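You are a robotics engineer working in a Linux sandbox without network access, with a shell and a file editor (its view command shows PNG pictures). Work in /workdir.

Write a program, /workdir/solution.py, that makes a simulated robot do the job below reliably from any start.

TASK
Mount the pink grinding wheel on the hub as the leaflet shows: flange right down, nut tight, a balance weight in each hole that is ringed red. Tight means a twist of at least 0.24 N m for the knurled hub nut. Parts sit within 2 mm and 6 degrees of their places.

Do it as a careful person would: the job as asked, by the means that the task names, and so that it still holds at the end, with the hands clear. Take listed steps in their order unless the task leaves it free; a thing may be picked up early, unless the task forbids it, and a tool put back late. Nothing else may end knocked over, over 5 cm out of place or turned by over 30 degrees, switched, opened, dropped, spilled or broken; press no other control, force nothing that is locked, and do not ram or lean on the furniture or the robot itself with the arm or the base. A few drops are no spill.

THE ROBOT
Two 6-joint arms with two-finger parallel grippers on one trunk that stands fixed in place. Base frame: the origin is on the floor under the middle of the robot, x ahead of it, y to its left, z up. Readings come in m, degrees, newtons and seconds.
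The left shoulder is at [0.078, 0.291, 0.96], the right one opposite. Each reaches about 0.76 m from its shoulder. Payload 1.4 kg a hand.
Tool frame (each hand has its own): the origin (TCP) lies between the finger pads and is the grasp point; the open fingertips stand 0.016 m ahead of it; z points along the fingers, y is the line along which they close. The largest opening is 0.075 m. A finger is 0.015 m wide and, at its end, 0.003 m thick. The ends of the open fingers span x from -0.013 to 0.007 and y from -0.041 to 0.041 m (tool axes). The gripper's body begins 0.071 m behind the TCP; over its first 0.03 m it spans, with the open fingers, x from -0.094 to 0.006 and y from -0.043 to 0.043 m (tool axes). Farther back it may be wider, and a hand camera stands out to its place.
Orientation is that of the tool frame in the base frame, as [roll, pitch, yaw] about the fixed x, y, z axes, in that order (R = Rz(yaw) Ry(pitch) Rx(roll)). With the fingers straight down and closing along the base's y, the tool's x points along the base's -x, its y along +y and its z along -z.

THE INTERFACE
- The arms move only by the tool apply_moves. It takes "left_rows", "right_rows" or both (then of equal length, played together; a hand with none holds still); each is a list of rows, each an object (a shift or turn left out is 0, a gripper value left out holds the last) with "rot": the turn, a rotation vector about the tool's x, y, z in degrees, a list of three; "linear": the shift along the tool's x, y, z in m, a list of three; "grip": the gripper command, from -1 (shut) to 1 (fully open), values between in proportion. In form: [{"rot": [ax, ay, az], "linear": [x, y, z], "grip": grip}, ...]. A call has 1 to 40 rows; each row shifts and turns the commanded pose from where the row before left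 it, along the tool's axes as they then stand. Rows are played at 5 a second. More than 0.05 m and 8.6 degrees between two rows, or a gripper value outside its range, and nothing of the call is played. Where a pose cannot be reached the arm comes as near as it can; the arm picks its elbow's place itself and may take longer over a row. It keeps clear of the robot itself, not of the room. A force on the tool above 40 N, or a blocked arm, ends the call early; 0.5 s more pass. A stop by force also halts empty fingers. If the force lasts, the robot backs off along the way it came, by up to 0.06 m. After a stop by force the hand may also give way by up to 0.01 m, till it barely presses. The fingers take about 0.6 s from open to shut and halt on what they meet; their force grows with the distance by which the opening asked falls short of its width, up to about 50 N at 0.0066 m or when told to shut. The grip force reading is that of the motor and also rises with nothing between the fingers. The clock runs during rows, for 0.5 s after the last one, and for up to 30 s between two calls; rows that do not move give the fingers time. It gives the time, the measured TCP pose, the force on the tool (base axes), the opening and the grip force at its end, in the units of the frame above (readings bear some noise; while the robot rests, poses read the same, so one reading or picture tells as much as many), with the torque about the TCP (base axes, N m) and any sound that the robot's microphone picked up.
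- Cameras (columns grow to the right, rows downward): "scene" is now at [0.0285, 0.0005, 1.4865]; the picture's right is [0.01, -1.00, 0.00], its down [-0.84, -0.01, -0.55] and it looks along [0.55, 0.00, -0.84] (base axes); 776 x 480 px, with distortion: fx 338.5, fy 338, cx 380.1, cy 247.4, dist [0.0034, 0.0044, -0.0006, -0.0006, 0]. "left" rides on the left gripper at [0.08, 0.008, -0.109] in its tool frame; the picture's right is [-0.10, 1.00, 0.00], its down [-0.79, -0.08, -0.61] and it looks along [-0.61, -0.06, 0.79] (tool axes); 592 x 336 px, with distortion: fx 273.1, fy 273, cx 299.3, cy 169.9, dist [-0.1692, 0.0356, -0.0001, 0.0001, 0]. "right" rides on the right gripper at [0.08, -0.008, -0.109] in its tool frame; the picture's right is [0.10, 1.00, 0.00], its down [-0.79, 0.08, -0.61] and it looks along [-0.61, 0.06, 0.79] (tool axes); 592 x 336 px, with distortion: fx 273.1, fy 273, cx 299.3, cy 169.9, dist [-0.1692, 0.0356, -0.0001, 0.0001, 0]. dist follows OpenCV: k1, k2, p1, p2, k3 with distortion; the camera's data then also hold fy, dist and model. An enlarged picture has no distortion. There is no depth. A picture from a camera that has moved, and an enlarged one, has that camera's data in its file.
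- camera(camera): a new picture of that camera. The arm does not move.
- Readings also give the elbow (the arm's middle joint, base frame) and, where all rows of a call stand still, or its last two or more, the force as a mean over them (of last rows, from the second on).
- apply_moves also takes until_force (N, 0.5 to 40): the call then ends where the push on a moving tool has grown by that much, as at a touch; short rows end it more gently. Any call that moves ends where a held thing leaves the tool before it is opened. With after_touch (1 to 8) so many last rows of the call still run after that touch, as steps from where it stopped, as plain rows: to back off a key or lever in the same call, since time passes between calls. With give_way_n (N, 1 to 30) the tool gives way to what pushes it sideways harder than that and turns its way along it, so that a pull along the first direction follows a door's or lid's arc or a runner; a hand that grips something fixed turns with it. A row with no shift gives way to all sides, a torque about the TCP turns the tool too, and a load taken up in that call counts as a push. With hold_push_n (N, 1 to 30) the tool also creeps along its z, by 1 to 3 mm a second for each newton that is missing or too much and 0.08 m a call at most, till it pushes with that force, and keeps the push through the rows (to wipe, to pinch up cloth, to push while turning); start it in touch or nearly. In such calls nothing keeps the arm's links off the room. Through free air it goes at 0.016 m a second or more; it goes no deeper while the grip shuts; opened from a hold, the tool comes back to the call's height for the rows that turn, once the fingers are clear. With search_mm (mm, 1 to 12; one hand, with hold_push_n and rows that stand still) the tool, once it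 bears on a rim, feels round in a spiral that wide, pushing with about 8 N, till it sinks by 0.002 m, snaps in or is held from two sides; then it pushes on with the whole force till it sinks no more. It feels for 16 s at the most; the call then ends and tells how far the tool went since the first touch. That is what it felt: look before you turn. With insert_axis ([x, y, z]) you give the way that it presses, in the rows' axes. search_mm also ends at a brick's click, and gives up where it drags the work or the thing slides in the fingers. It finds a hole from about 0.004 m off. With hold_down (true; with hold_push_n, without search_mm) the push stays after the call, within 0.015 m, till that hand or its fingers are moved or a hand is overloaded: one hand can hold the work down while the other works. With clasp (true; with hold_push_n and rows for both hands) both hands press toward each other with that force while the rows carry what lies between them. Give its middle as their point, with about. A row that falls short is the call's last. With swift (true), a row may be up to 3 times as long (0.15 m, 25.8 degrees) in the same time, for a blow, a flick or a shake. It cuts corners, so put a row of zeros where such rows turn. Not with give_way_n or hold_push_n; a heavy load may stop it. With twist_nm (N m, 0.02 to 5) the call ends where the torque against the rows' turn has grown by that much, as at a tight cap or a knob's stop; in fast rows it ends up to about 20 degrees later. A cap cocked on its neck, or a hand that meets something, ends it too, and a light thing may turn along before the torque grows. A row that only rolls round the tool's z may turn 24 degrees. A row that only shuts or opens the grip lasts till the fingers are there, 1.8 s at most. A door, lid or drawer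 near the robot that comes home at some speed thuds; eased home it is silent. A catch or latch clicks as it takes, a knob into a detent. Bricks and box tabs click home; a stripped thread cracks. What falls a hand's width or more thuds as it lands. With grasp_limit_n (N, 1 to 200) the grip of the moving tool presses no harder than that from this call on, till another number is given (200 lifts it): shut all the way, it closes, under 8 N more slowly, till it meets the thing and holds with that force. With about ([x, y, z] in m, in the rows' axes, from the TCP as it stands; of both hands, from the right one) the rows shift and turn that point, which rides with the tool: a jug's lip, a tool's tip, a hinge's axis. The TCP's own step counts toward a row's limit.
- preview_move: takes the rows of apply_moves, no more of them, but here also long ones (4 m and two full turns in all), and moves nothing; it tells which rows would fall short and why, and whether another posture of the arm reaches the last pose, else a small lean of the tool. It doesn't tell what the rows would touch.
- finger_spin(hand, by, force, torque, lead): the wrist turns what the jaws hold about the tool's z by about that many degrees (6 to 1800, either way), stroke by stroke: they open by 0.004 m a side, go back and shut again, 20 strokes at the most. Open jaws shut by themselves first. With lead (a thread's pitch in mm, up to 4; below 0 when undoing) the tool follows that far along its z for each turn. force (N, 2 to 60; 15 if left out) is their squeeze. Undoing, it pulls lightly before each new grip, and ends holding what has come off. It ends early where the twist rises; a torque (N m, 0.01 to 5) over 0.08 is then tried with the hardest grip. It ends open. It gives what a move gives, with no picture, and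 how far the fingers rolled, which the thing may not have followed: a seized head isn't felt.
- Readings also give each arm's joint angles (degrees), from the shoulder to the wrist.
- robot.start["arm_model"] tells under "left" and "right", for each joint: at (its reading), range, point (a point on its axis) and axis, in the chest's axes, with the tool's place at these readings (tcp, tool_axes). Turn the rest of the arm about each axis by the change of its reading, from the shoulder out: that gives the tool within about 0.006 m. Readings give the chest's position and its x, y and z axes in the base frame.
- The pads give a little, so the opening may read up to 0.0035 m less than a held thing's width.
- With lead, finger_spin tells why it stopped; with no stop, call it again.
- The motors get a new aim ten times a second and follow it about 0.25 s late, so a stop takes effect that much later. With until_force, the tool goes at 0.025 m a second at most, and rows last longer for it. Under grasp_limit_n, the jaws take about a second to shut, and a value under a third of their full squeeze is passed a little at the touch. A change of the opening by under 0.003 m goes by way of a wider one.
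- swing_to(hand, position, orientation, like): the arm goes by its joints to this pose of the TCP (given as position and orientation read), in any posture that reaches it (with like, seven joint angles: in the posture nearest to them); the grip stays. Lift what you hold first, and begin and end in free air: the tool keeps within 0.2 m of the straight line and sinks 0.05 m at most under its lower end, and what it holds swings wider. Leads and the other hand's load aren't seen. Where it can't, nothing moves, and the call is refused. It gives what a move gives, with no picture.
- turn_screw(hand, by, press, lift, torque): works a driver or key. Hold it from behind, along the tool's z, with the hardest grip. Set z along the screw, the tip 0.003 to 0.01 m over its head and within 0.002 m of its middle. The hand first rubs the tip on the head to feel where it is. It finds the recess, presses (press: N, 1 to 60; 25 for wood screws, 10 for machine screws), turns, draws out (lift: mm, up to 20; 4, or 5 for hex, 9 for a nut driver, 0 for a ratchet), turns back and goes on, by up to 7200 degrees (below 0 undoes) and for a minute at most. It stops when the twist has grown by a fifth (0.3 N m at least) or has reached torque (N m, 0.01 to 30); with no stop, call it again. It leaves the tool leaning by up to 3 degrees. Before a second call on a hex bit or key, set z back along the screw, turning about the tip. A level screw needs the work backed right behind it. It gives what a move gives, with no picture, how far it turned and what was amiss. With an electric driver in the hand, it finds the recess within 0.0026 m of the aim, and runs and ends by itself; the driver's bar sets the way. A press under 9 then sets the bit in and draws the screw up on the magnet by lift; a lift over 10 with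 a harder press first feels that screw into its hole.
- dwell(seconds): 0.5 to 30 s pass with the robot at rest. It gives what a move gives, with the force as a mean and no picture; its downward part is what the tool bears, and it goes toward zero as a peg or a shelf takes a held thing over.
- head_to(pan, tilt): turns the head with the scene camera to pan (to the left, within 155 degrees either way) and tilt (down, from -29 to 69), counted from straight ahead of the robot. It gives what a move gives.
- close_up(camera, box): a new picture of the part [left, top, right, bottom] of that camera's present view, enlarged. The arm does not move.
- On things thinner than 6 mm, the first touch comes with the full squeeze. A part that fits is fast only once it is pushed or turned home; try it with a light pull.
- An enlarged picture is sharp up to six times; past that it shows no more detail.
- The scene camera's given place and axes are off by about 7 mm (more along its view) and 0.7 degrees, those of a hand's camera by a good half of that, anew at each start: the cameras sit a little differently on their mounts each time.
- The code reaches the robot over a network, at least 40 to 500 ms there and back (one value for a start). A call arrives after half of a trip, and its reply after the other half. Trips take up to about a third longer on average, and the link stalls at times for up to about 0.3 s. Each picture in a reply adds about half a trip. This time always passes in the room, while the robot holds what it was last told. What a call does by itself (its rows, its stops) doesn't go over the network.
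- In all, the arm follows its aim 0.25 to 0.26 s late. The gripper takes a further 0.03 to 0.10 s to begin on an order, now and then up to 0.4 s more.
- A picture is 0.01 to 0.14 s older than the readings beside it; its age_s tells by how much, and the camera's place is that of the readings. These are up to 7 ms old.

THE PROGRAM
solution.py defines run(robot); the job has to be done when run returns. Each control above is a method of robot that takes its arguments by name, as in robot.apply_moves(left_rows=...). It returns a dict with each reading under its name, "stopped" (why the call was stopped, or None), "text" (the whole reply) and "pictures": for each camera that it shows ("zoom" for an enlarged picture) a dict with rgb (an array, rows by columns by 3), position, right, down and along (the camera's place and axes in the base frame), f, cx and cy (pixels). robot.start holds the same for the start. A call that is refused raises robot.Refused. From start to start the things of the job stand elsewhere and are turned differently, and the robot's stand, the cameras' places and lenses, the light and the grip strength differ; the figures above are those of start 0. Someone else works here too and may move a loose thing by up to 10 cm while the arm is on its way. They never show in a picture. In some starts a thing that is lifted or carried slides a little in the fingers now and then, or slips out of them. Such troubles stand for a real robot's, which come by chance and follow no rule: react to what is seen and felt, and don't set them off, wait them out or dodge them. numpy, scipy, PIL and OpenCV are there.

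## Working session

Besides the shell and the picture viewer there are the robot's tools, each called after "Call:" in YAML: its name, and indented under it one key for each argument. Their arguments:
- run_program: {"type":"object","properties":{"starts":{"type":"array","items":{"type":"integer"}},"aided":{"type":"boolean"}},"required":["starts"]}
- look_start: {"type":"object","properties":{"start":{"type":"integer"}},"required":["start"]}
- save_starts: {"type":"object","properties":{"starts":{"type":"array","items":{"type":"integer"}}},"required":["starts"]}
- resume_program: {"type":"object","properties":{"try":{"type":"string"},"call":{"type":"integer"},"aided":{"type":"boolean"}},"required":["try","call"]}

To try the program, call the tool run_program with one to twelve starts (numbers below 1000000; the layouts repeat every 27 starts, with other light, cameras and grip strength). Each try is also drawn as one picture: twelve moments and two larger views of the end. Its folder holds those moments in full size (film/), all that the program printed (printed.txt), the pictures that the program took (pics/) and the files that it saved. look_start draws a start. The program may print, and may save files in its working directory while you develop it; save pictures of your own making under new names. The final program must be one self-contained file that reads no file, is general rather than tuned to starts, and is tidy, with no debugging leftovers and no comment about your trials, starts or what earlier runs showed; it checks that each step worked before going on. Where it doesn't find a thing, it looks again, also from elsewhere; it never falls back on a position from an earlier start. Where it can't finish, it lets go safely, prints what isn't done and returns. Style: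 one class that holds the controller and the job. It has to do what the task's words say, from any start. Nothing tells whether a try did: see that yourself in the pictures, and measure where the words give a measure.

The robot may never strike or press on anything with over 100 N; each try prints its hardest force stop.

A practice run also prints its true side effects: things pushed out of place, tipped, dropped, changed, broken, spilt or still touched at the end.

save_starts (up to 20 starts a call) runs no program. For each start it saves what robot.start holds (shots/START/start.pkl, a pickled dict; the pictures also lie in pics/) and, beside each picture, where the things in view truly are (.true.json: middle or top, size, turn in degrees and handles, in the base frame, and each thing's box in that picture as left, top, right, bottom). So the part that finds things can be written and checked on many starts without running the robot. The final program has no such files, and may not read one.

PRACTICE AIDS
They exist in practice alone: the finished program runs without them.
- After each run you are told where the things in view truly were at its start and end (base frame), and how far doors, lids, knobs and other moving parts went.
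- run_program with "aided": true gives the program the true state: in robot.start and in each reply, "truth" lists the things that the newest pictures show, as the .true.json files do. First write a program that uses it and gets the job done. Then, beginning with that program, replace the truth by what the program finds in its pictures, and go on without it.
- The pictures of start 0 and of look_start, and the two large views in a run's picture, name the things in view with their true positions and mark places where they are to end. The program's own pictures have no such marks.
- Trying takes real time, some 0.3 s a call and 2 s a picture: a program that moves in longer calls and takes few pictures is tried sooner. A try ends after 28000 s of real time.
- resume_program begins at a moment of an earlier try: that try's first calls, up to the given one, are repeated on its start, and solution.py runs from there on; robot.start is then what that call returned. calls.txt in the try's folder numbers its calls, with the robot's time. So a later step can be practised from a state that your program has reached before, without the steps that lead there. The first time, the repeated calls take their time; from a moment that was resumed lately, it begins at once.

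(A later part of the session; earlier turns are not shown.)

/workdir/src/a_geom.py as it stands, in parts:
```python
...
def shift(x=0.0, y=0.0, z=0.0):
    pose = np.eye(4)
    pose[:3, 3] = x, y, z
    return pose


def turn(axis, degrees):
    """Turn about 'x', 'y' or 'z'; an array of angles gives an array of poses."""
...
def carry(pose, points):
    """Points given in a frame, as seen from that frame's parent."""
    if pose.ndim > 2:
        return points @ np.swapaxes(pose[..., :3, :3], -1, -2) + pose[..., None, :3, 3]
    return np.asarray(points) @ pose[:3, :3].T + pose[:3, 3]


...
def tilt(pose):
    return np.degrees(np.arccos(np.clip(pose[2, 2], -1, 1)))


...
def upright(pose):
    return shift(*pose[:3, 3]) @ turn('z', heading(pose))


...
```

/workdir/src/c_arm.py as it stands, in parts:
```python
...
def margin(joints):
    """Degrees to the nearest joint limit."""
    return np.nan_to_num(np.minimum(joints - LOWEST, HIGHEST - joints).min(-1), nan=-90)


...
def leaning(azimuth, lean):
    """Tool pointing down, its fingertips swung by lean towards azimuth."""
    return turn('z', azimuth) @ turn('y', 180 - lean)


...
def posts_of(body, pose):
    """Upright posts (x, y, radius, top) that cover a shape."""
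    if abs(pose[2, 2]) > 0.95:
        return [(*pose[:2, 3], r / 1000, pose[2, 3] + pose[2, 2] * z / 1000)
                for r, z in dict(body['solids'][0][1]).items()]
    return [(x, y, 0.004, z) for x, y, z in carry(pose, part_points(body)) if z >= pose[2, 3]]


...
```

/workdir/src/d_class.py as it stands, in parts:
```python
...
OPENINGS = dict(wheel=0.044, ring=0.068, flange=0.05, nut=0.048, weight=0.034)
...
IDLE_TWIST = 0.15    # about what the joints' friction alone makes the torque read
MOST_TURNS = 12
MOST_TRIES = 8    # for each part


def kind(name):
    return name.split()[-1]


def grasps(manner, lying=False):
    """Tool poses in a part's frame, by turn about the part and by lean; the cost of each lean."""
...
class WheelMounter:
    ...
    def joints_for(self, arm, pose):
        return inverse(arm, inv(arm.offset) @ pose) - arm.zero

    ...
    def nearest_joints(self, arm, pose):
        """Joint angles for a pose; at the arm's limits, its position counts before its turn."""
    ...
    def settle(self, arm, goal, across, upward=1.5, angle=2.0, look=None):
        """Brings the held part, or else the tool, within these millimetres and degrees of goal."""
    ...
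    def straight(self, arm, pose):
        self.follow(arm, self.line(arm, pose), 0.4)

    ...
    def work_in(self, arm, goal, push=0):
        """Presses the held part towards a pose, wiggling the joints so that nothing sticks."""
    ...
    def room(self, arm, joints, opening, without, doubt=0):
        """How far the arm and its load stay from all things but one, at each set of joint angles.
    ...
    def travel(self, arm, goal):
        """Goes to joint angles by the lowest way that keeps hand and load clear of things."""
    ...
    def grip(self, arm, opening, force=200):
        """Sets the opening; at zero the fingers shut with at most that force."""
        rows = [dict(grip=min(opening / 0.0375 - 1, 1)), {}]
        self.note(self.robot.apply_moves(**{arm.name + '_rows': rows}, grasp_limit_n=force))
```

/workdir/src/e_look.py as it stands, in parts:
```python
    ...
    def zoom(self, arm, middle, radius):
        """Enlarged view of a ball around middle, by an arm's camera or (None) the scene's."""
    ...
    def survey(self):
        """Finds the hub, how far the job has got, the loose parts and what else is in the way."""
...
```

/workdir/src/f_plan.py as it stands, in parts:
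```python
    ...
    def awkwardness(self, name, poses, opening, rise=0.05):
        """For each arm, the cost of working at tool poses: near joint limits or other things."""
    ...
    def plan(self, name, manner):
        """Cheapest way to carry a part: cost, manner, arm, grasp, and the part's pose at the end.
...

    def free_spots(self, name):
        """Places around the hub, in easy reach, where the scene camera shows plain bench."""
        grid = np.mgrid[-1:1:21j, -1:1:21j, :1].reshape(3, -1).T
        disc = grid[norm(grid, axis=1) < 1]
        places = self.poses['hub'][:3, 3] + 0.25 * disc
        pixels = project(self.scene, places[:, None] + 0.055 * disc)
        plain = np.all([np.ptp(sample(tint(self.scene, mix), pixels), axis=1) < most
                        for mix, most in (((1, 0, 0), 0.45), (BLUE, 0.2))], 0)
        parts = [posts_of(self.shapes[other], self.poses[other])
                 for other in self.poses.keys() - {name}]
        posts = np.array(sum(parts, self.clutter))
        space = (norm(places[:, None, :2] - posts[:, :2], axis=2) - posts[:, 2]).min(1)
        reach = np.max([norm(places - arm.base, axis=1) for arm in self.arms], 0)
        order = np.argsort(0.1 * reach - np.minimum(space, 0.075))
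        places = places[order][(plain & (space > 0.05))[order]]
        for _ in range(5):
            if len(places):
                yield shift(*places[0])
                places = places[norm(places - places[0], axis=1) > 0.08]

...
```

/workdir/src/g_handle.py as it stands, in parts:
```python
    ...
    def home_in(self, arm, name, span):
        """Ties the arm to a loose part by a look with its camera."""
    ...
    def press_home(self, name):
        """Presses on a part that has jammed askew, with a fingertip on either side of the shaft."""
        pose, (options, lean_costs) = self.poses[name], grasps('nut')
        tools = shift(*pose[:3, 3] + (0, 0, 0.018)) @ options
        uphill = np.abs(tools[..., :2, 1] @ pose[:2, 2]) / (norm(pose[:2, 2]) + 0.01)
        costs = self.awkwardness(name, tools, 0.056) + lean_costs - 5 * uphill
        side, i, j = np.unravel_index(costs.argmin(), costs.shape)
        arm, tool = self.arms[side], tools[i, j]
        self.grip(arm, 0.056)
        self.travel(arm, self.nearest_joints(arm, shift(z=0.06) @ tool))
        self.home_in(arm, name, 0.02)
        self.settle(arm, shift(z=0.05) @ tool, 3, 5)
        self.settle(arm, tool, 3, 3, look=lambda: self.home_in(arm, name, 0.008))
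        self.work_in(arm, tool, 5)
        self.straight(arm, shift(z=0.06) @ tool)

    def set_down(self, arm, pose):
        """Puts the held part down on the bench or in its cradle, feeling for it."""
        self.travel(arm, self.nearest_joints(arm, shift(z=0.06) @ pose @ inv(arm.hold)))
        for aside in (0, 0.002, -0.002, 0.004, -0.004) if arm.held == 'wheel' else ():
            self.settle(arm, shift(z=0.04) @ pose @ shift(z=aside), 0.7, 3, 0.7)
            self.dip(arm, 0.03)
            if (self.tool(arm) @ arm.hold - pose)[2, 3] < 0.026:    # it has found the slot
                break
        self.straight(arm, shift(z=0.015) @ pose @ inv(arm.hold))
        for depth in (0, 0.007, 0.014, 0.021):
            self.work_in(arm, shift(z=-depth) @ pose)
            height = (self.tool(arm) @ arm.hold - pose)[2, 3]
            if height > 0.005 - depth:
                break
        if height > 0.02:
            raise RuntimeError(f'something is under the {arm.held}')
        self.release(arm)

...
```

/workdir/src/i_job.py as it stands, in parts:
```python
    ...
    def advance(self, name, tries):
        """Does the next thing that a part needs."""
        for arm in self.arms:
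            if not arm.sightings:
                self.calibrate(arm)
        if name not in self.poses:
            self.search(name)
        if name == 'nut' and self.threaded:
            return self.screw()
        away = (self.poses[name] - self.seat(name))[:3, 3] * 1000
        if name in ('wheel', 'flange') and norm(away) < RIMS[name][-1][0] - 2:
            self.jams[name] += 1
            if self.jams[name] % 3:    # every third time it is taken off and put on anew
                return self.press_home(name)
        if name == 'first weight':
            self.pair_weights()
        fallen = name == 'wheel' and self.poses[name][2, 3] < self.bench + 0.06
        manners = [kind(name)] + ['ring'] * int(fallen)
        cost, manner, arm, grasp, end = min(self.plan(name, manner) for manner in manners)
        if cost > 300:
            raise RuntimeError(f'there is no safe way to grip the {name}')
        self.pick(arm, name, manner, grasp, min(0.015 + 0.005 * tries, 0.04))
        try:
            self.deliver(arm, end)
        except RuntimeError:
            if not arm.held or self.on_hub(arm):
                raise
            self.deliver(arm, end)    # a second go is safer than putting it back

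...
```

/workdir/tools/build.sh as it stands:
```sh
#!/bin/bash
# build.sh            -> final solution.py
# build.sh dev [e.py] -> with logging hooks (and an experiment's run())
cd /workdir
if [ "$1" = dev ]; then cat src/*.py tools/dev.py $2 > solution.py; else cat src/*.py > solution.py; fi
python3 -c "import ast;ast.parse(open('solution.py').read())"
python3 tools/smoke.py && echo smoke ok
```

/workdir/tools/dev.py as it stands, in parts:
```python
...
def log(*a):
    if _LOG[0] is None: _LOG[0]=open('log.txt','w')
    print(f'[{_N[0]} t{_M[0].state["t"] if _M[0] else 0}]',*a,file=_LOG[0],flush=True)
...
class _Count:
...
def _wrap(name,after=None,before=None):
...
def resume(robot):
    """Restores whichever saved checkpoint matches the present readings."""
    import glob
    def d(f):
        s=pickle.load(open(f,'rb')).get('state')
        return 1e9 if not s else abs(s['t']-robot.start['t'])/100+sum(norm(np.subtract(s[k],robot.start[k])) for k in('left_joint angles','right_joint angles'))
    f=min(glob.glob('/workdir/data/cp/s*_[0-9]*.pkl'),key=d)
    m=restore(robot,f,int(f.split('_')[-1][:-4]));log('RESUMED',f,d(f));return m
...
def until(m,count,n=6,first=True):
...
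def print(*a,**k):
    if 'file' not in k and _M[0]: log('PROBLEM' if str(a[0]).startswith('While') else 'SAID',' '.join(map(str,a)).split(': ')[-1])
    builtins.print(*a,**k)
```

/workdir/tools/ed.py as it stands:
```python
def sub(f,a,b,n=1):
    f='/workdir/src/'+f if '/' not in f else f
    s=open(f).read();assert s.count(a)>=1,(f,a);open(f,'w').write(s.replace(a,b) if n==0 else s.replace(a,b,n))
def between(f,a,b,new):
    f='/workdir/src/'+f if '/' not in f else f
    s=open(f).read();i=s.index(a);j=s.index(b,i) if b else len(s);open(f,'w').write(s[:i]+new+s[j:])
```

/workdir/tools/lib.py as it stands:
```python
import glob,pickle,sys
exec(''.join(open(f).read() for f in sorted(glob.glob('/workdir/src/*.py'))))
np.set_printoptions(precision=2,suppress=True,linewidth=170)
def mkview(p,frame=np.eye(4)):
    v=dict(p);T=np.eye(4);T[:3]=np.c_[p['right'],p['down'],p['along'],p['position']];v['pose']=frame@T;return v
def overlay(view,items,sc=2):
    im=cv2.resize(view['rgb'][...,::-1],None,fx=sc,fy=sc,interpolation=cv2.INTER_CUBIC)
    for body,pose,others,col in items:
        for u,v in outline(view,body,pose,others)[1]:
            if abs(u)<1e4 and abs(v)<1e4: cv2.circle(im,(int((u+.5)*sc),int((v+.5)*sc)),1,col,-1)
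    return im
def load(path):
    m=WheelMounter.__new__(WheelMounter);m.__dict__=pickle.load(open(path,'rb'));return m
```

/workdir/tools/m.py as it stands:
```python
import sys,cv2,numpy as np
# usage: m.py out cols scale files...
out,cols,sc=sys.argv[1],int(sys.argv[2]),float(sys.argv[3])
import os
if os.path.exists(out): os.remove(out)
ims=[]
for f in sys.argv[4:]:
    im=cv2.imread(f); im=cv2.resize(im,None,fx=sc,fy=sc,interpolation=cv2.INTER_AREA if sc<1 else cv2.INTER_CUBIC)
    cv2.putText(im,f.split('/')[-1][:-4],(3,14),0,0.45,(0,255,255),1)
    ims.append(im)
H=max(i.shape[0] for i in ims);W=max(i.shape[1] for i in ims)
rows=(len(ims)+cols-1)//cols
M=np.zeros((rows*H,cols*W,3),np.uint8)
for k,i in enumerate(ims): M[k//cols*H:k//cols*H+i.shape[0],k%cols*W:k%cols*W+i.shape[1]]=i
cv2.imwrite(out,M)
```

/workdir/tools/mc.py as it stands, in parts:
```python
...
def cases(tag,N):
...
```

```bash
cd /workdir; cp runs/066_start110/cp0103_flange.pkl data/cp/s110_103.pkl; cat > /tmp/edit.py <<'EOF'
exec(open('tools/ed.py').read())
sub('f_plan.py',"""        parts = [posts_of(self.shapes[other], self.poses[other])
                 for other in self.poses.keys() - {name}]
        posts = np.array(sum(parts, self.clutter))
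        space = (norm(places[:, None, :2] - posts[:, :2], axis=2) - posts[:, 2]).min(1)
""","""        space = self.space(name, places)
""")
sub('f_plan.py',"""    def free_spots(self, name):
""",'''    def space(self, name, places):
        """How far each place on the bench lies from all things but one."""
        parts = [posts_of(self.shapes[other], self.poses[other])
                 for other in self.poses.keys() - {name}]
        posts = np.array(sum(parts, self.clutter))
        return (norm(places[:, None, :2] - posts[:, :2], axis=2) - posts[:, 2]).min(1)

    def plan_slide(self):
        """Best way to slide the flange into reach: cost, arm, and the tool's first and last pose."""
        pose, ways = upright(self.poses['flange']), [(np.inf, None, None)]
        azimuths, leans = np.mgrid[0:360:10, 20:56:5].reshape(2, -1)
        touches = (pose @ turn('z', azimuths) @ shift(-0.029, 0, 0.01) @ leaning(0, leans)
                   @ shift(-0.005, 0, -0.0165))
        for step in 0.05 * turn('z', np.arange(0, 360, 20))[:, :3, 0]:
            spaces = self.space('flange', pose[:3, 3] + np.linspace(0, step, 4))
            if spaces.min() >= min(spaces[0], 0.045):
                tools = np.array([touches, shift(*step) @ touches])
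                grips = shift(*step) @ pose @ grasps('flange')[0]
                costs = (self.awkwardness('flange', tools, 0.02, 0.02).sum(1)
                         + self.awkwardness('flange', grips, OPENINGS['flange']).min())
                side, i = np.unravel_index(costs.argmin(), costs.shape)
                ways.append((costs.min(), self.arms[side], tools[:, i]))
        return min(ways, key=lambda way: way[0])

    def free_spots(self, name):
''')
sub('g_handle.py',"""        arm, tool = self.arms[side], tools[i, j]
        self.grip(arm, 0.056)
        self.travel(arm, self.nearest_joints(arm, shift(z=0.06) @ tool))
        self.home_in(arm, name, 0.02)
        self.settle(arm, shift(z=0.05) @ tool, 3, 5)
        self.settle(arm, tool, 3, 3, look=lambda: self.home_in(arm, name, 0.008))
        self.work_in(arm, tool, 5)
        self.straight(arm, shift(z=0.06) @ tool)
""",'''        self.press(self.arms[side], name, 0.056, [tools[i, j]])

    def press(self, arm, name, opening, tools):
        """Sets the fingertips on a part and bears down on it through these tool poses."""
        self.grip(arm, 0.056)
        self.travel(arm, self.nearest_joints(arm, shift(z=0.06) @ tools[0]))
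        self.home_in(arm, name, 0.02)
        self.grip(arm, opening)
        self.settle(arm, shift(z=0.05) @ tools[0], 3, 5)
        self.settle(arm, tools[0], 3, 3, look=lambda: self.home_in(arm, name, 0.008))
        for tool in tools:
            self.work_in(arm, tool, 5)
        self.straight(arm, shift(z=0.06) @ self.tool(arm))
''')
EOF
python3 /tmp/edit.py; cat > /tmp/b.py <<'EOF'
exec(open('/workdir/tools/mc.py').read().split("if __name__")[0])
import time
m=load('data/cp/s110_103.pkl');t=time.time();c,a,T=m.plan_slide();print(c,a.name,180-tilt(T[0]),m.joints_for(a,T).round(),(T[1]-T[0])[:3,3],time.time()-t)
m.poses['flange']=shift(*(T[1]-T[0])[:3,3])@m.poses['flange'];print(m.plan('flange','flange')[0])
n=0
for L,k,m,name in cases('flange',4):
    n+=1
    g=m.awkwardness(name,m.poses[name]@grasps(name)[0],.05).min()
    if g<15: continue
    c0=m.plan(name,name)[0];P=m.poses[name];c,a,T=m.plan_slide()
    if a is None: print(L,k,c0,'none');continue
    m.poses['flange']=shift(*(T[1]-T[0])[:3,3])@P
    print(L,k,'c%.0f'%c0,'at',(P[:2,3]*1000).astype(int),'from hub',((P-m.poses['hub'])[:2,3]*1000).astype(int),'slide %.0f'%c,a.name,'%.0f'%(180-tilt(T[0])),((T[1]-T[0])[:2,3]*1000).astype(int),'then %.0f'%m.plan(name,name)[0],flush=True)
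print(n)
EOF
python3 /tmp/b.py
```

```text
163.7811936572104 right 50.0 [[ 24.  85.  25.  25. -17. -16.]
 [ 20.  72.  52.  12. -20. -20.]] [-0.01 -0.05  0.  ] 0.8983566761016846
35.19703849576992
1 2 c13172 at [728 -42] from hub [ 185 -206] slide 8 right 50 [-38 -32] then 15
2 0 c357 at [685  91] from hub [124  -9] slide 100 left 55 [-8 49] then 16
2 1 c1472 at [709  76] from hub [149 -25] slide 139 left 55 [-8 49] then 11
8 1 c45 at [659 -12] from hub [138  -2] slide 2 right 50 [  8 -49] then 14
17 2 c31 at [692  77] from hub [185 -61] slide 17 left 45 [-38 -32] then 14
26 3 c148 at [642  55] from hub [ 91 -56] slide 16 right 50 [ -8 -49] then 21
104
```

```bash
cd /workdir; cat > /tmp/b.py <<'EOF'
exec(open('/workdir/tools/lib.py').read())
for f in ['data/cp/s110_103.pkl']+sorted(glob.glob('data/cps/062_start83*flange.pkl'))[:1]+sorted(glob.glob('data/cps/050_start56*flange.pkl'))[:1]:
  m=load(f);pose=upright(m.poses['flange']);a=m.arms[1];print(f,pose[:3,3],m.bench,a.zero,a.offset[:3,3]*1000)
  for lean in range(35,61,5):
    T=pose@turn('z',np.arange(0,360,5))@shift(-.029,0,.01)@leaning(0,lean)@shift(-.005,0,-.0165)
    c=m.awkwardness('flange',T,.02,.02)[1];i=c.argmin();T=T[i];st=np.array([T,T@shift(z=-.035),shift(z=.02)@T]);J=m.joints_for(a,st)
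    print(lean,'%.0f'%c[i],J[0].round(),margin(J),m.room(a,np.nan_to_num(J),.02,'flange',.15)*1000)
EOF
python3 /tmp/b.py; python3 tools/m.py /tmp/m.png 2 1 runs/066_start110/fit0106_flange.jpg $(ls runs/066_start110/film/* | sed -n 3p); ls runs/066_start110/film
```

```text
data/cp/s110_103.pkl [0.69 0.04 0.74] 0.738097322355797 [-0.18  0.04 -0.02 -2.11 -1.19  0.89] [-5.11  0.02 -4.84]
35 1446257064291 [ 30.  nan  nan  nan  11. 165.] [-90. -90. -90.] [50. 50. 50.]
40 1446257064291 [ 31.  nan  nan  nan  12. 166.] [-90. -90. -90.] [50. 50. 50.]
45 1446257064291 [ 31.  nan  nan  nan  13. 167.] [-90. -90. -90.] [50. 50. 50.]
50 64 [ 24.  85.  25.  25. -17. -16.] [-4.83 20.62 -5.47] [ 0.68 10.03 10.43]
55 43 [ 22.  80.  38.  13. -23. -19.] [ 7.72 26.67  7.98] [-3.32 -3.25 12.49]
60 45050 [ 29.  71.  62. -11.   2.  -0.] [32.05 46.95 32.67] [-17.43  -8.57 -14.64]
data/cps/062_start83_cp0106_flange.pkl [0.68 0.01 0.74] 0.7452825576300313 [-0.23 -0.02 -0.04 -0.66 -0.65  0.74] [-11.74 -15.     6.61]
35 1446257064291 [ 30.  nan  nan  nan  10. 165.] [-90. -90. -90.] [50. 50. 50.]
40 1446257064291 [ 30.  nan  nan  nan  11. 166.] [-90. -90. -90.] [50. 50. 50.]
45 17 [28. 81. 31. 24.  1. -0.] [ 0.71 22.78 -0.09] [ 3.36 20.15 13.08]
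50 16 [ 22.  83.  30.  22. -22. -21.] [ 0.4  21.65  0.19] [ 8.31  9.15 10.63]
55 64 [ 20.  80.  38.  13. -29. -24.] [ 8.26 25.79  8.64] [-4.2   0.07 15.8 ]
60 69833 [ 28.  69.  67. -16.   1.  -0.] [37.02 50.99 37.7 ] [-18.31  -7.47 -11.99]
data/cps/050_start56_cp0112_flange.pkl [0.69 0.03 0.73] 0.7302106094754411 [-0.41  0.99 -0.74 -1.27 -1.27  0.05] [-2.16 -4.74 -4.01]
35 1446257064291 [ 30.  nan  nan  nan  11. 165.] [-90. -90. -90.] [50. 50. 50.]
40 1446257064291 [ 31.  nan  nan  nan  12. 167.] [-90. -90. -90.] [50. 50. 50.]
45 1446257064291 [ 31.  nan  nan  nan  13. 168.] [-90. -90. -90.] [50. 50. 50.]
50 33 [ 24.  83.  29.  22. -17. -16.] [-1.26 22.45 -1.14] [-0.78  9.77 10.17]
55 77 [31. 73. 53. -0. 12.  7.] [23.28 39.31 23.79] [-3.95 -4.68 -3.95]
60 51287 [ 28.  71.  64. -13.   1.  -0.] [33.75 48.57 34.57] [-17.69  -9.36 -12.43]
00_0s.png
01_38s.png
02_85s.png
03_124s.png
04_185s.png
05_241s.png
06_325s.png
07_438s.png
08_616s.png
09_720s.png
10_821s.png
11_883s.png
```

```bash
cd /workdir; python3 tools/m.py /tmp/m.png 2 1 runs/066_start110/fit0106_flange.jpg runs/066_start110/film/03_124s.png shots/2/pics/000_scene.png runs/066_start110/film/11_883s.png
```

```text
(no output)
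```

View /tmp/m.png

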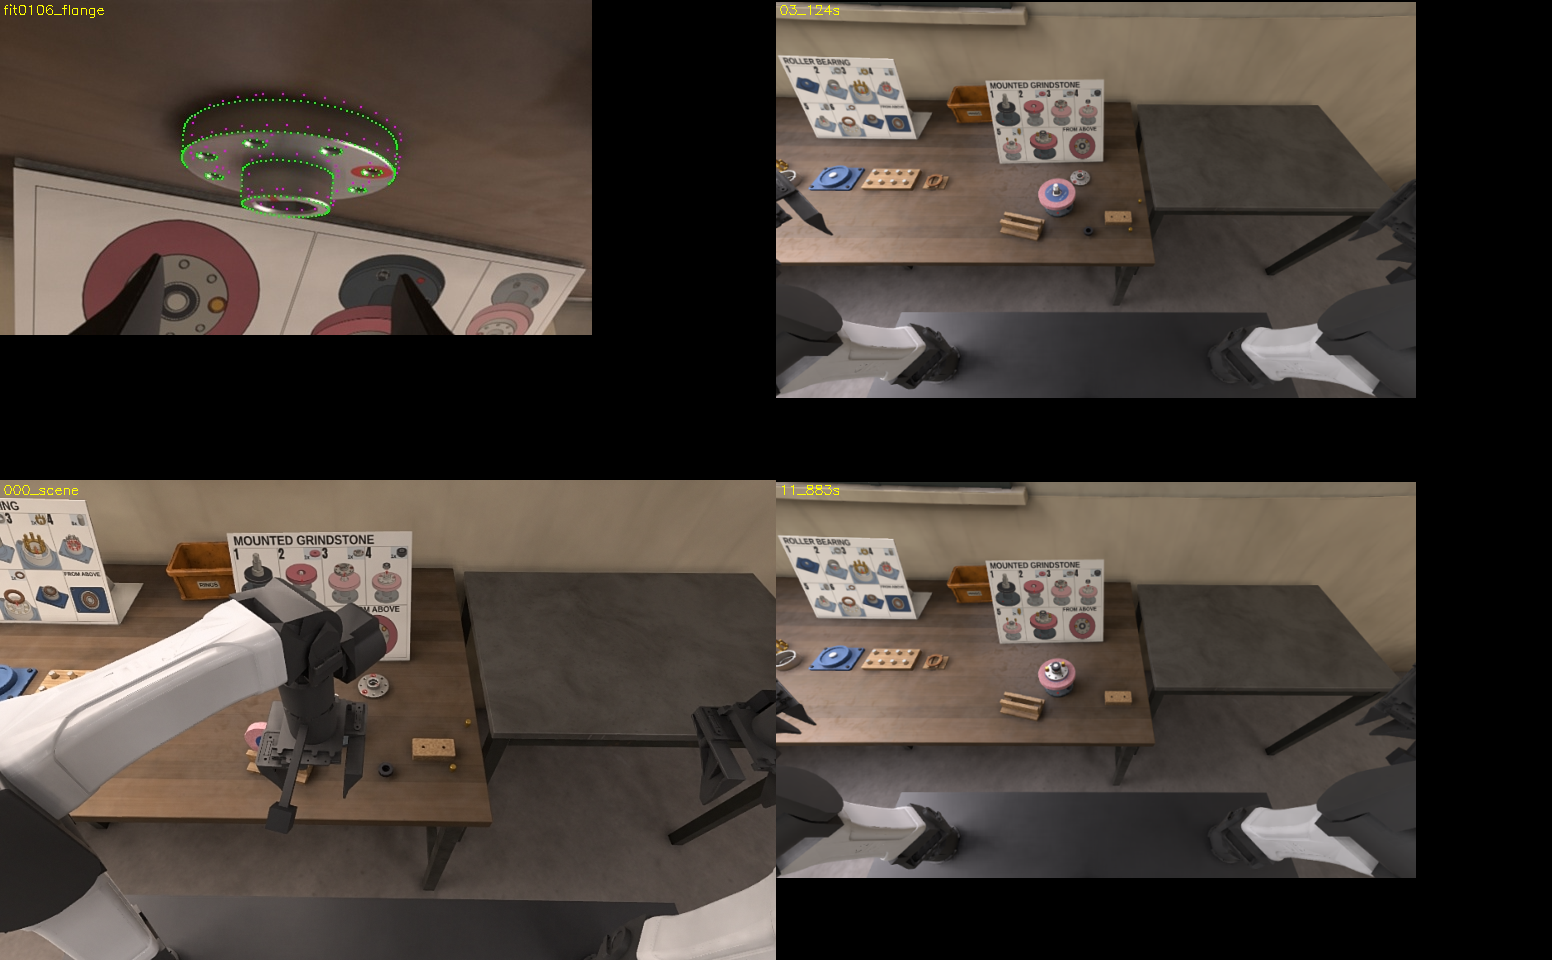

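```bash
cd /workdir; cat > /tmp/edit.py <<'EOF'
exec(open('tools/ed.py').read())
between('f_plan.py',"    def plan_slide(","    def free_spots(",'''    def plan_slide(self):
        """Best way to draw the flange into reach with shut fingertips: cost, arm, tool poses."""
        azimuths, leans, rolls = np.mgrid[-80:81:10, 30:66:5, -90:91:90].reshape(3, -1)
        touches = (shift(-0.029, 0, 0.014) @ leaning(azimuths, leans) @ turn('z', rolls)
                   @ shift(z=-0.0165))
        ways = []
        for pose in upright(self.poses['flange']) @ turn('z', np.arange(0, 360, 20)):
            stops = pose @ [shift(-way) for way in (0, 0.03, 0.06)]
            spaces, tools = self.space('flange', stops[:, :3, 3]), stops[::2, None] @ touches
            grips = stops[-1] @ grasps('flange')[0]
            costs = (self.awkwardness('flange', tools, 0, 0.02).sum(1)
                     + self.awkwardness('flange', grips, OPENINGS['flange']).min()
                     + UNSAFE * (spaces.min() < min(spaces[0], 0.045)))
            side, i = np.unravel_index(costs.argmin(), costs.shape)
            ways.append((costs.min(), self.arms[side], tools[:, i]))
        return min(ways, key=lambda way: way[0])

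''')
sub('d_class.py',"""MOST_TURNS = 12
""","""MOST_TURNS = 12
STRAINED, UNSAFE = 50, 300    # costs of a plan
""")
sub('i_job.py',"if cost > 300:","if cost > UNSAFE:")
EOF
python3 /tmp/edit.py; cat > /tmp/b.py <<'EOF'
exec(open('/workdir/tools/mc.py').read().split("if __name__")[0])
def show(tag,m):
    name='flange';c0=m.plan(name,name)[0];P=m.poses[name];c,a,T=m.plan_slide()
    m.poses['flange']=shift(*(T[1]-T[0])[:3,3])@P
    print(tag,'c%.0f'%c0,'at',(P[:2,3]*1000).astype(int),'from hub',((P-m.poses['hub'])[:2,3]*1000).astype(int),'slide %.0f'%c,a.name,'%.0f'%(180-tilt(T[0])),m.joints_for(a,T[0]).round(),((T[1]-T[0])[:2,3]*1000).astype(int),'then %.0f'%m.plan(name,name)[0],flush=True)
for f in ['data/cp/s110_103.pkl']+sorted(glob.glob('data/cps/062_start83*flange.pkl'))[:1]+sorted(glob.glob('data/cps/050_start56*flange.pkl'))[:1]: show(f[-22:],load(f))
n=0
for L,k,m,name in cases('flange',8):
    n+=1
    if m.awkwardness(name,m.poses[name]@grasps(name)[0],.05).min()>15: show((L,k),m)
print(n)
EOF
python3 /tmp/b.py
```

```text
data/cp/s110_103.pkl c231 at [687  36] from hub [127 -74] slide 4 right 55 [ 20.  75.  59.  -5. -13.  79.] [-40 -43] then 8
rt83_cp0106_flange.pkl c66 at [675  10] from hub [127 -76] slide 3 right 45 [ 21.  75.  50.  11. -11.  78.] [-53 -26] then 9
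rt56_cp0112_flange.pkl c99 at [689  27] from hub [129 -74] slide 4 right 55 [ 20.  75.  59.  -7. -14.  79.] [-40 -44] then 10
(1, 2) c13172 at [728 -42] from hub [ 185 -206] slide 1 right 55 [ 16.  73.  64. -12.  -3.  86.] [-56 -19] then 15
(1, 7) c46 at [725 -78] from hub [ 182 -241] slide 1 right 50 [17. 73. 50.  6. -2. -4.] [-56 -19] then 14
(2, 0) c357 at [685  91] from hub [124  -9] slide 6 left 50 [-8. 76. 41. 25. 39. 38.] [-10  59] then 15
(2, 1) c1472 at [709  76] from hub [149 -25] slide 63 left 50 [-11.  83.  27.  26.  32.  28.] [-9 59] then 7
(2, 5) c27 at [717 117] from hub [157  15] slide 2 left 50 [-9. 74. 48. 10. 22. 17.] [-5 59] then 4
(2, 7) c31476 at [725 -38] from hub [ 165 -139] slide 4 right 55 [ 27.  72.  65. -11.   2. -89.] [-59   4] then 15
(8, 1) c45 at [659 -12] from hub [138  -2] slide 2 right 50 [ 19.  73.  50.  15. -23. -17.] [ 10 -59] then 14
(17, 2) c31 at [692  77] from hub [185 -61] slide 3 right 55 [ 31.  77.  54.  -5. -13. -98.] [-42 -42] then 14
(17, 5) c53 at [622 141] from hub [115   2] slide 14 left 30 [-10.  67.  51.  35.  12.  19.] [23 55] then 16
(17, 7) c21 at [684 124] from hub [178 -14] slide 4 left 30 [ -9.  67.  56.  27.   1. -92.] [-31  51] then 16
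(26, 3) c148 at [642  55] from hub [ 91 -56] slide 2 right 45 [ 22.  73.  55.  11. -15.  71.] [-34 -49] then 16
208
```

```bash
cd /workdir; cat > /tmp/edit.py <<'EOF'
exec(open('tools/ed.py').read())
sub('i_job.py',"""        fallen = name == 'wheel' and self.poses[name][2, 3] < self.bench + 0.06
        manners = [kind(name)] + ['ring'] * int(fallen)
        cost, manner, arm, grasp, end = min(self.plan(name, manner) for manner in manners)
""","""        on_bench = self.poses[name][2, 3] < self.bench + 0.06
        manners = ['wheel', 'ring'] if name == 'wheel' and on_bench else [kind(name)]
        cost, manner, arm, grasp, end = min(self.plan(name, manner) for manner in manners)
        if name == 'flange' and on_bench and cost > STRAINED:
            effort, hand, tools = self.plan_slide()
            if effort < min(cost, UNSAFE):
                return self.press(hand, name, 0, tools)
""")
EOF
python3 /tmp/edit.py; cat > /tmp/e.py <<'EOF'
def run(robot):
    m=resume(robot);print(m.poses['flange'][:3,3]*1000)
    m.advance('flange',1);m.survey();print(m.poses['flange'][:3,3]*1000)
EOF
tools/build.sh dev /tmp/e.py
```

```text
smoke ok
```

Call:
resume_program:
  try: "066_start110"
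  call: 103

```text
start 110: the program ran to its end; ended at 170 s after 23 calls; force stops 0; side effects: none; picture: runs/067_start110/film.png
truly, at the start (base frame, m): pink grinding wheel middle [0.46, 0.215, 0.814], turned -103.0 degrees; wheel flange middle [0.678, 0.025, 0.751], turned -43.0 degrees; balance weight middle [0.444, -0.148, 0.751], turned 89.0 degrees; balance weight middle [0.562, -0.193, 0.751], turned 48.0 degrees; knurled hub nut middle [0.441, -0.007, 0.748], turned 57.0 degrees; wheel cradle middle [0.46, 0.215, 0.762], turned -103.0 degrees; small beech block middle [0.492, -0.11, 0.751], turned -90.0 degrees
truly, at the end (base frame, m): pink grinding wheel middle [0.552, 0.1, 0.81], turned 146.0 degrees; wheel flange middle [0.678, 0.025, 0.751], turned -43.0 degrees; balance weight middle [0.444, -0.148, 0.751], turned 89.0 degrees; balance weight middle [0.562, -0.193, 0.751], turned 48.0 degrees; knurled hub nut middle [0.441, -0.007, 0.748], turned 57.0 degrees
[687.19  36.95 737.29]
[687.37  36.91 737.01]
```

```bash
cd /workdir; cut -c1-200 runs/067_start110/log.txt | head -30; python3 tools/m.py /tmp/m.png 3 0.8 $(ls runs/067_start110/fit*flange.jpg | head -3) $(ls runs/067_start110/film/* | sed -n '5p;7p;9p')
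```

```text
[103 t125.4] RESUMED /workdir/data/cp/s110_103.pkl 0.013000000000000114
[103 t125.4] SAID [687.19  36.95 737.29]
[104 t129.2]   grip (0.056,) 0.0561 0.0
[105 t135.6]     follow r 1 [ 21.  67.  61.   2. -13.  79.] err [ 0.57  0.65  0.04  0.34 -0.01 -0.  ] bias [-0.  -0.1 -0.1 -0.2  0.   0. ] lag [0.2 1.3 0.9 1.3 1.3 1. ]
[106 t135.6]   fit flange q 0.83 d [-2.4 -5.8  1.7  0.  -0.4  0.1] at [684.8  31.1 738.9] tilt 1.5
[107 t137.3]   grip (0,) 0.0 39.8
[108 t139.3]     tap [-1.11  0.    0.    0.16 -0.7  -0.65] got [-0.43  0.09 -0.2   0.35 -0.73 -0.54]
[109 t140.7]     tap [-0.68  0.    0.    0.    0.    0.  ] got [-0.55 -0.06  0.11 -0.05  0.09  0.05]
[109 t140.7]   settle 2 calls, left [-0.3 -1.6  0.4  0.3 -1.  -0.4]
[110 t140.7]   fit flange q 0.82 d [ 0.1 -0.3 -0.3 -0.  -0.4  0.2] at [687.2  36.7 736.9] tilt 1.5
[111 t143.3]     follow r 1 [ 20.  73.  61.  -4. -13.  79.] err [-0.    0.05  0.09 -0.35 -0.05 -0.01] bias [-0.  -0.1 -0.1 -0.1  0.   0. ] lag [0.2 1.3 0.9 1.2 1.3 1. ]
[112 t143.3]   fit flange q 0.80 d [-1.5 -0.3  0.4 -0.1 -0.3  0. ] at [685.7  36.6 737.7] tilt 1.4
[112 t143.3]   settle 3 calls, left [ 1.6 -1.1 -0.2  0.4 -1.3 -0.4]
[113 t150.2]     work_in (5,) got [ 0.17  0.77  1.17 -3.83 -0.03  0.45] lead [-0.23  1.44  1.55  6.09  1.79 -1.26]
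[114 t156.8]     work_in (5,) got [ -2.41  -8.9   22.36 -12.65  -1.92  -1.73] lead [-1.03 -0.33  2.14  6.5   1.27 -1.51]
[115 t159.8]     follow r 2 [ 18.  56.  86. -14. -16.  77.] err [-0.02  0.38 -0.22 -0.21 -0.25 -0.01] bias [-0.  -0.2 -0.1 -0.1  0.   0. ] lag [0.2 1.4 1.  1.3 1.3 1. ]
[115 t159.8] SURVEY []
[117 t166.6]     follow r 1 [-50.  -5.  85.  80.   0.   0.] err [ 0.23 -0.23  0.12  0.01  0.03  0.12] bias [-0.1 -0.2 -0.1 -0.1  0.   0. ] lag [0.3 1.4 1.  1.3 1.3 1. ]
[122 t168.4]   fit flange q 0.45 d [-26.9  -5.5   5.8   0.    0.2  -2.8] at [531.2 105.5 841.6] tilt 0.9
[122 t168.4] INSPECT flange q 0.29 aside 0.1 height -7.6 tilt 4.5 yaw -3.6
[123 t168.4]   fit flange q 0.80 d [ 22.9 -21.1  -0.8   0.5  -1.    2.1] at [687.1  36.9 737.3] tilt 1.2
[124 t168.4]   fit nut q 0.64 d [-1.  -0.7  1.3  0.2 -0.5 -0.6] at [446.1   4.4 739.4] tilt 0.6
[125 t168.4]   fit weight q 0.72 d [ 1.7 -0.1 -1.3  0.5 -0.5  0.1] at [ 449.9 -136.5  736.8] tilt 0.8
[126 t168.4]   fit weight q 0.71 d [ 3.5 -1.1 -1.9  0.3 -0.9  0.1] at [ 569.3 -181.8  736.2] tilt 1.0
[126 t168.4] SAID [687.37  36.91 737.01]
```

View /tmp/m.png

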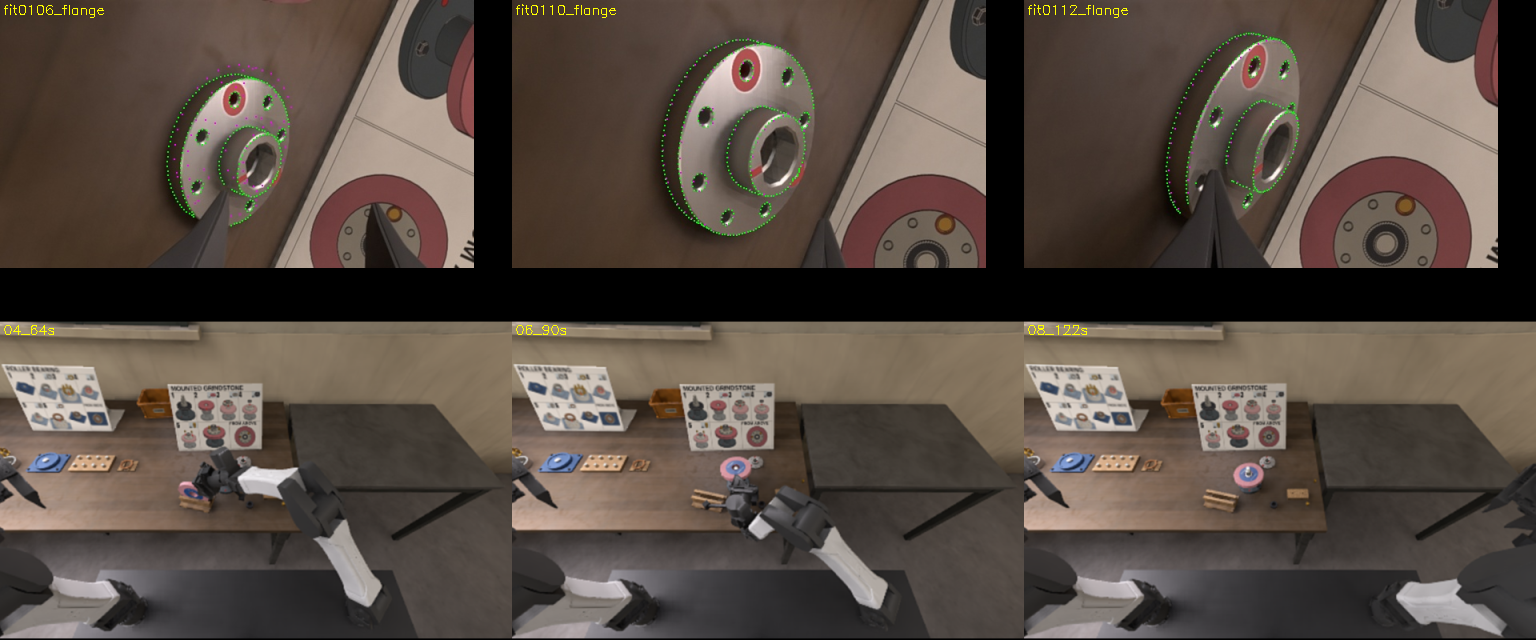

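```bash
cd /workdir; cat > /tmp/edit.py <<'EOF'
exec(open('tools/ed.py').read())
sub('f_plan.py',"np.mgrid[-80:81:10, 30:66:5, -90:91:90]","np.mgrid[0:360:10, 20:56:5, -90:91:90]")
sub('f_plan.py',"shift(-0.029, 0, 0.014) @ leaning(azimuths, leans) @ turn('z', rolls)\n                   @ shift(z=-0.0165))","shift(z=0.021) @ leaning(azimuths, leans) @ turn('z', rolls)\n                   @ shift(0.002, 0, -0.012))")
sub('g_handle.py',"self.settle(arm, tools[0], 3, 3, look=","self.settle(arm, shift(z=0.012*(opening==0))@tools[0], 1.5, 3, look=")
sub('g_handle.py',"self.work_in(arm, tool, 5)","self.work_in(arm, tool, 7)")
EOF
python3 /tmp/edit.py; cat > /tmp/e.py <<'EOF'
def run(robot):
    m=resume(robot);print(m.poses['flange'][:3,3]*1000)
    def pic(s,r,b,arm,*a):
        v=s.zoom(arm,carry(s.tool(arm),(0,0,.01)),.04);cv2.imwrite('w%d.jpg'%_N[0],v['rgb'][...,::-1]);log('tip',(carry(s.tool(arm),(0,0,.0165))-s.poses['flange'][:3,3])*1000,180-tilt(s.tool(arm)))
    _wrap('work_in',pic)
    m.advance('flange',1);m.survey();print(m.poses['flange'][:3,3]*1000)
EOF
tools/build.sh dev /tmp/e.py; python3 /tmp/b.py
```

```text
smoke ok
data/cp/s110_103.pkl c231 at [687  36] from hub [127 -74] slide 10 right 55 [  25.   79.   47.    6.  -25. -111.] [-53 -27] then 8
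rt83_cp0106_flange.pkl c66 at [675  10] from hub [127 -76] slide 8 right 55 [  24.   77.   53.    0.  -26. -111.] [-53 -26] then 9
rt56_cp0112_flange.pkl c99 at [689  27] from hub [129 -74] slide 9 right 55 [  24.   79.   48.    4.  -26. -111.] [-59  -7] then 18
(1, 2) c13172 at [728 -42] from hub [ 185 -206] slide 2 right 55 [19. 80. 48. -3.  7. 93.] [-56 -19] then 15
(1, 7) c46 at [725 -78] from hub [ 182 -241] slide 2 right 55 [15. 76. 57. -8.  4. 91.] [-56 -19] then 14
(2, 0) c357 at [685  91] from hub [124  -9] slide 475 left 40 [-15.  82.  24.  35.  17.  18.] [-10  59] then 15
(2, 1) c1472 at [709  76] from hub [149 -25] slide 152 left 35 [-16.  85.  23.  36.  -1. -95.] [-9 59] then 7
(2, 5) c27 at [717 117] from hub [157  15] slide 11 left 50 [-12.  77.  40.  14.  20.  15.] [-5 59] then 4
(2, 7) c31476 at [725 -38] from hub [ 165 -139] slide 4 right 55 [ 23.  78.  51.  -2.  -9. -98.] [-59   4] then 15
(8, 1) c45 at [659 -12] from hub [138  -2] slide 15 right 55 [ 20.  76.  45.  15. -32. -22.] [-10 -59] then 14
(17, 2) c31 at [692  77] from hub [185 -61] slide 3 left 45 [-21.  69.  62.   5.   3.  91.] [-24 -54] then 15
(17, 5) c53 at [622 141] from hub [115   2] slide 11 left 30 [-12.  67.  50.  37.  16.  26.] [23 55] then 16
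(17, 7) c21 at [684 124] from hub [178 -14] slide 6 left 35 [-10.  72.  49.  25.   6. -84.] [-31  51] then 16
(26, 3) c148 at [642  55] from hub [ 91 -56] slide 5 right 55 [ 21.  84.  37.  10. -26.  67.] [-34 -49] then 16
208
```

Call:
resume_program:
  try: "066_start110"
  call: 103

```text
start 110: the program ran to its end; ended at 175 s after 27 calls; force stops 0; side effects: none; picture: runs/068_start110/film.png
truly, at the start (base frame, m): pink grinding wheel middle [0.46, 0.215, 0.814], turned -103.0 degrees; wheel flange middle [0.678, 0.025, 0.751], turned -43.0 degrees; balance weight middle [0.444, -0.148, 0.751], turned 89.0 degrees; balance weight middle [0.562, -0.193, 0.751], turned 48.0 degrees; knurled hub nut middle [0.441, -0.007, 0.748], turned 57.0 degrees; wheel cradle middle [0.46, 0.215, 0.762], turned -103.0 degrees; small beech block middle [0.492, -0.11, 0.751], turned -90.0 degrees
truly, at the end (base frame, m): pink grinding wheel middle [0.552, 0.1, 0.81], turned 146.0 degrees; wheel flange middle [0.635, 0.004, 0.751], turned -42.0 degrees; balance weight middle [0.444, -0.148, 0.751], turned 89.0 degrees; balance weight middle [0.562, -0.193, 0.751], turned 48.0 degrees; knurled hub nut middle [0.441, -0.007, 0.748], turned 57.0 degrees
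[687.19  36.95 737.29]
[643.21  15.8  737.9 ]
```

```bash
cd /workdir; grep -E "tip|work_in|TEXT|settle" runs/068_start110/log.txt | cut -c1-200; python3 tools/m.py /tmp/m.png 2 0.8 runs/068_start110/w*.jpg
```

```text
[110 t142.9]   settle 3 calls, left [-1.2  0.5 -0.   0.5 -0.9  0.1]
[113 t145.5]   settle 3 calls, left [ 0.1 -0.3  0.9  0.7 -1.3 -0.1]
[114 t145.5] TEXT apply_moves ['stopped in row 30 (right hand): the arm was blocked (hand on something outside); the commanded pose is now the measured one']
[115 t153.7]     work_in (7,) got [-0.35  1.11  1.87 -5.38 -1.3   0.31] lead [-0.09 -0.05  0.19 -0.15 -0.12 -0.06]
[116 t153.7] tip [ 5.03  2.68 21.3 ] 56.14738966638784
[117 t160.5]     work_in (7,) got [ -0.05 -12.25  28.87 -17.69   1.02  -0.68] lead [ 0.09  1.65  2.65 10.35  0.93  1.65]
[118 t160.5] tip [-43.77 -23.49  17.54] 56.714703413637196
```

View /tmp/m.png

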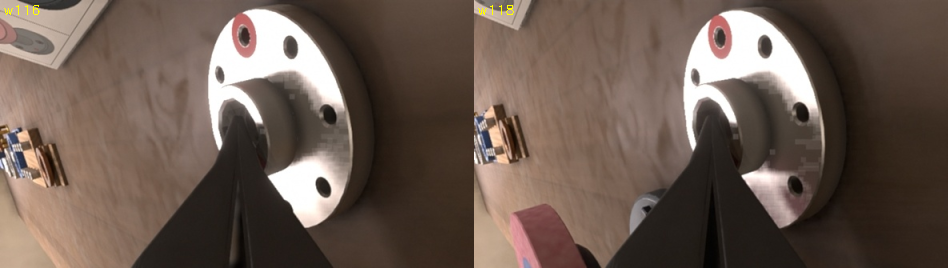

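```bash
cd /workdir; cat > /tmp/edit.py <<'EOF'
exec(open('tools/ed.py').read())
between('f_plan.py',"    def plan_slide(","    def free_spots(",'''    def plan_slide(self):
        """Best way to draw the flange nearer, fingertips in its bore: cost, arm and tool poses."""
        pose, ways = upright(self.poses['flange']), []
        azimuths, leans, rolls = np.mgrid[0:360:10, 20:56:5, -90:91:45].reshape(3, -1)
        hooks = (pose @ shift(z=0.021) @ leaning(azimuths, leans) @ turn('z', rolls)
                 @ shift(0.002, 0, -0.012))
        hooking, grips = self.awkwardness('flange', hooks, 0, 0.02), pose @ grasps('flange')[0]
        for step in 0.06 * turn('z', np.arange(0, 360, 20))[:, :3, 0]:
            spaces = self.space('flange', pose[:3, 3] + np.linspace(0, step, 4))
            costs = (hooking + self.awkwardness('flange', shift(*step) @ hooks, 0, 0.02)
                     + self.awkwardness('flange', shift(*step) @ grips, OPENINGS['flange']).min()
                     + UNSAFE * (spaces.min() < min(spaces[0], 0.045)))
            side, i = np.unravel_index(costs.argmin(), costs.shape)
            tools = [shift(z=0.012), np.eye(4), shift(*step)] @ hooks[i]
            ways.append((costs.min(), self.arms[side], tools))
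        return min(ways, key=lambda way: way[0])

''')
sub('g_handle.py',"self.press(self.arms[side], name, 0.056, [tools[i, j]])","self.press(self.arms[side], name, 0.056, tools[i, j], tools[i, j])")
between('g_handle.py',"    def press(","    def set_down(",'''    def press(self, arm, name, opening, start, *tools):
        """Lines the tool up at start, then bears down on a part through the further poses."""
        self.grip(arm, 0.056)
        self.travel(arm, self.nearest_joints(arm, shift(z=0.06) @ start))
        self.home_in(arm, name, 0.02)
        self.grip(arm, opening)
        self.settle(arm, self.tool(arm, self.nearest_joints(arm, shift(z=0.05) @ start)), 3, 5)
        self.settle(arm, start, 2, 3, look=lambda: self.home_in(arm, name, 0.008))
        for tool in tools:
            self.work_in(arm, tool, 5)
        self.straight(arm, shift(z=0.06) @ self.tool(arm))

''')
sub('i_job.py',"self.press(hand, name, 0, tools)","self.press(hand, name, 0, *tools)")
EOF
python3 /tmp/edit.py; cat > /tmp/e.py <<'EOF'
def run(robot):
    m=resume(robot)
    def pic(s,r,b,arm,*a):
        log('tip',(carry(s.tool(arm),(0,0,.0165))-s.poses['flange'][:3,3])*1000,180-tilt(s.tool(arm)))
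    _wrap('work_in',pic)
    until(m,2,5)
EOF
tools/build.sh dev /tmp/e.py; time python3 /tmp/b.py
```

```text
smoke ok
data/cp/s110_103.pkl c231 at [687  36] from hub [127 -74] slide 8 right 55 [ 29.  80.  38.   9.  -6. -51.] [0 0] then 3545
rt83_cp0106_flange.pkl c66 at [675  10] from hub [127 -76] slide 5 right 55 [ 28.  76.  47.   3.  -6. -51.] [0 0] then 2351
rt56_cp0112_flange.pkl c99 at [689  27] from hub [129 -74] slide 7 right 55 [ 29.  79.  41.   6.  -6. -50.] [0 0] then 5893
(1, 2) c13172 at [728 -42] from hub [ 185 -206] slide 2 right 55 [19. 78. 49. -2.  7. 93.] [0 0] then 678321
(1, 7) c46 at [725 -78] from hub [ 182 -241] slide 2 right 55 [15. 74. 57. -7.  4. 91.] [0 0] then 4028
(2, 0) c357 at [685  91] from hub [124  -9] slide 78 left 40 [-14.  78.  31.  40.  29.  82.] [0 0] then 1174
(2, 1) c1472 at [709  76] from hub [149 -25] slide 148 left 45 [-16.  82.  27.  31.  26.  71.] [0 0] then 3710
(2, 5) c27 at [717 117] from hub [157  15] slide 4 left 55 [-9. 74. 49. 11. 38. 75.] [0 0] then 54
(2, 7) c31476 at [725 -38] from hub [ 165 -139] slide 4 right 55 [ 25.  78.  49.  -1.   1. -90.] [0 0] then 641749
(8, 1) c45 at [659 -12] from hub [138  -2] slide 4 right 55 [ 20.  73.  51.  17. -39. -76.] [0 0] then 62
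(17, 2) c31 at [692  77] from hub [185 -61] slide 2 left 45 [-18.  71.  49.  16.  -9. -56.] [0 0] then 34
(17, 5) c53 at [622 141] from hub [115   2] slide 7 left 30 [-12.  66.  49.  39.  16.  26.] [0 0] then 67
(17, 7) c21 at [684 124] from hub [178 -14] slide 5 left 50 [-9. 69. 54. 20. 37. 81.] [0 0] then 838
(26, 3) c148 at [642  55] from hub [ 91 -56] slide 5 right 55 [ 26.  74.  50.   9. -30. -72.] [0 0] then 146
208
real	1m9.688s
user	1m8.248s
sys	0m0.550s
```

Call:
resume_program:
  try: "066_start110"
  call: 103

```text
start 110: the program ran to its end; ended at 301 s after 135 calls; force stops 0; side effects: none; picture: runs/069_start110/film.png
truly, at the start (base frame, m): pink grinding wheel middle [0.46, 0.215, 0.814], turned -103.0 degrees; wheel flange middle [0.678, 0.025, 0.751], turned -43.0 degrees; balance weight middle [0.444, -0.148, 0.751], turned 89.0 degrees; balance weight middle [0.562, -0.193, 0.751], turned 48.0 degrees; knurled hub nut middle [0.441, -0.007, 0.748], turned 57.0 degrees; wheel cradle middle [0.46, 0.215, 0.762], turned -103.0 degrees; small beech block middle [0.492, -0.11, 0.751], turned -90.0 degrees
truly, at the end (base frame, m): pink grinding wheel middle [0.552, 0.1, 0.81], turned 146.0 degrees; wheel flange middle [0.552, 0.1, 0.829], turned -91.0 degrees; balance weight middle [0.444, -0.148, 0.751], turned 89.0 degrees; balance weight middle [0.562, -0.193, 0.751], turned 48.0 degrees; knurled hub nut middle [0.441, -0.007, 0.748], turned 57.0 degrees
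['wheel', 'flange']
```

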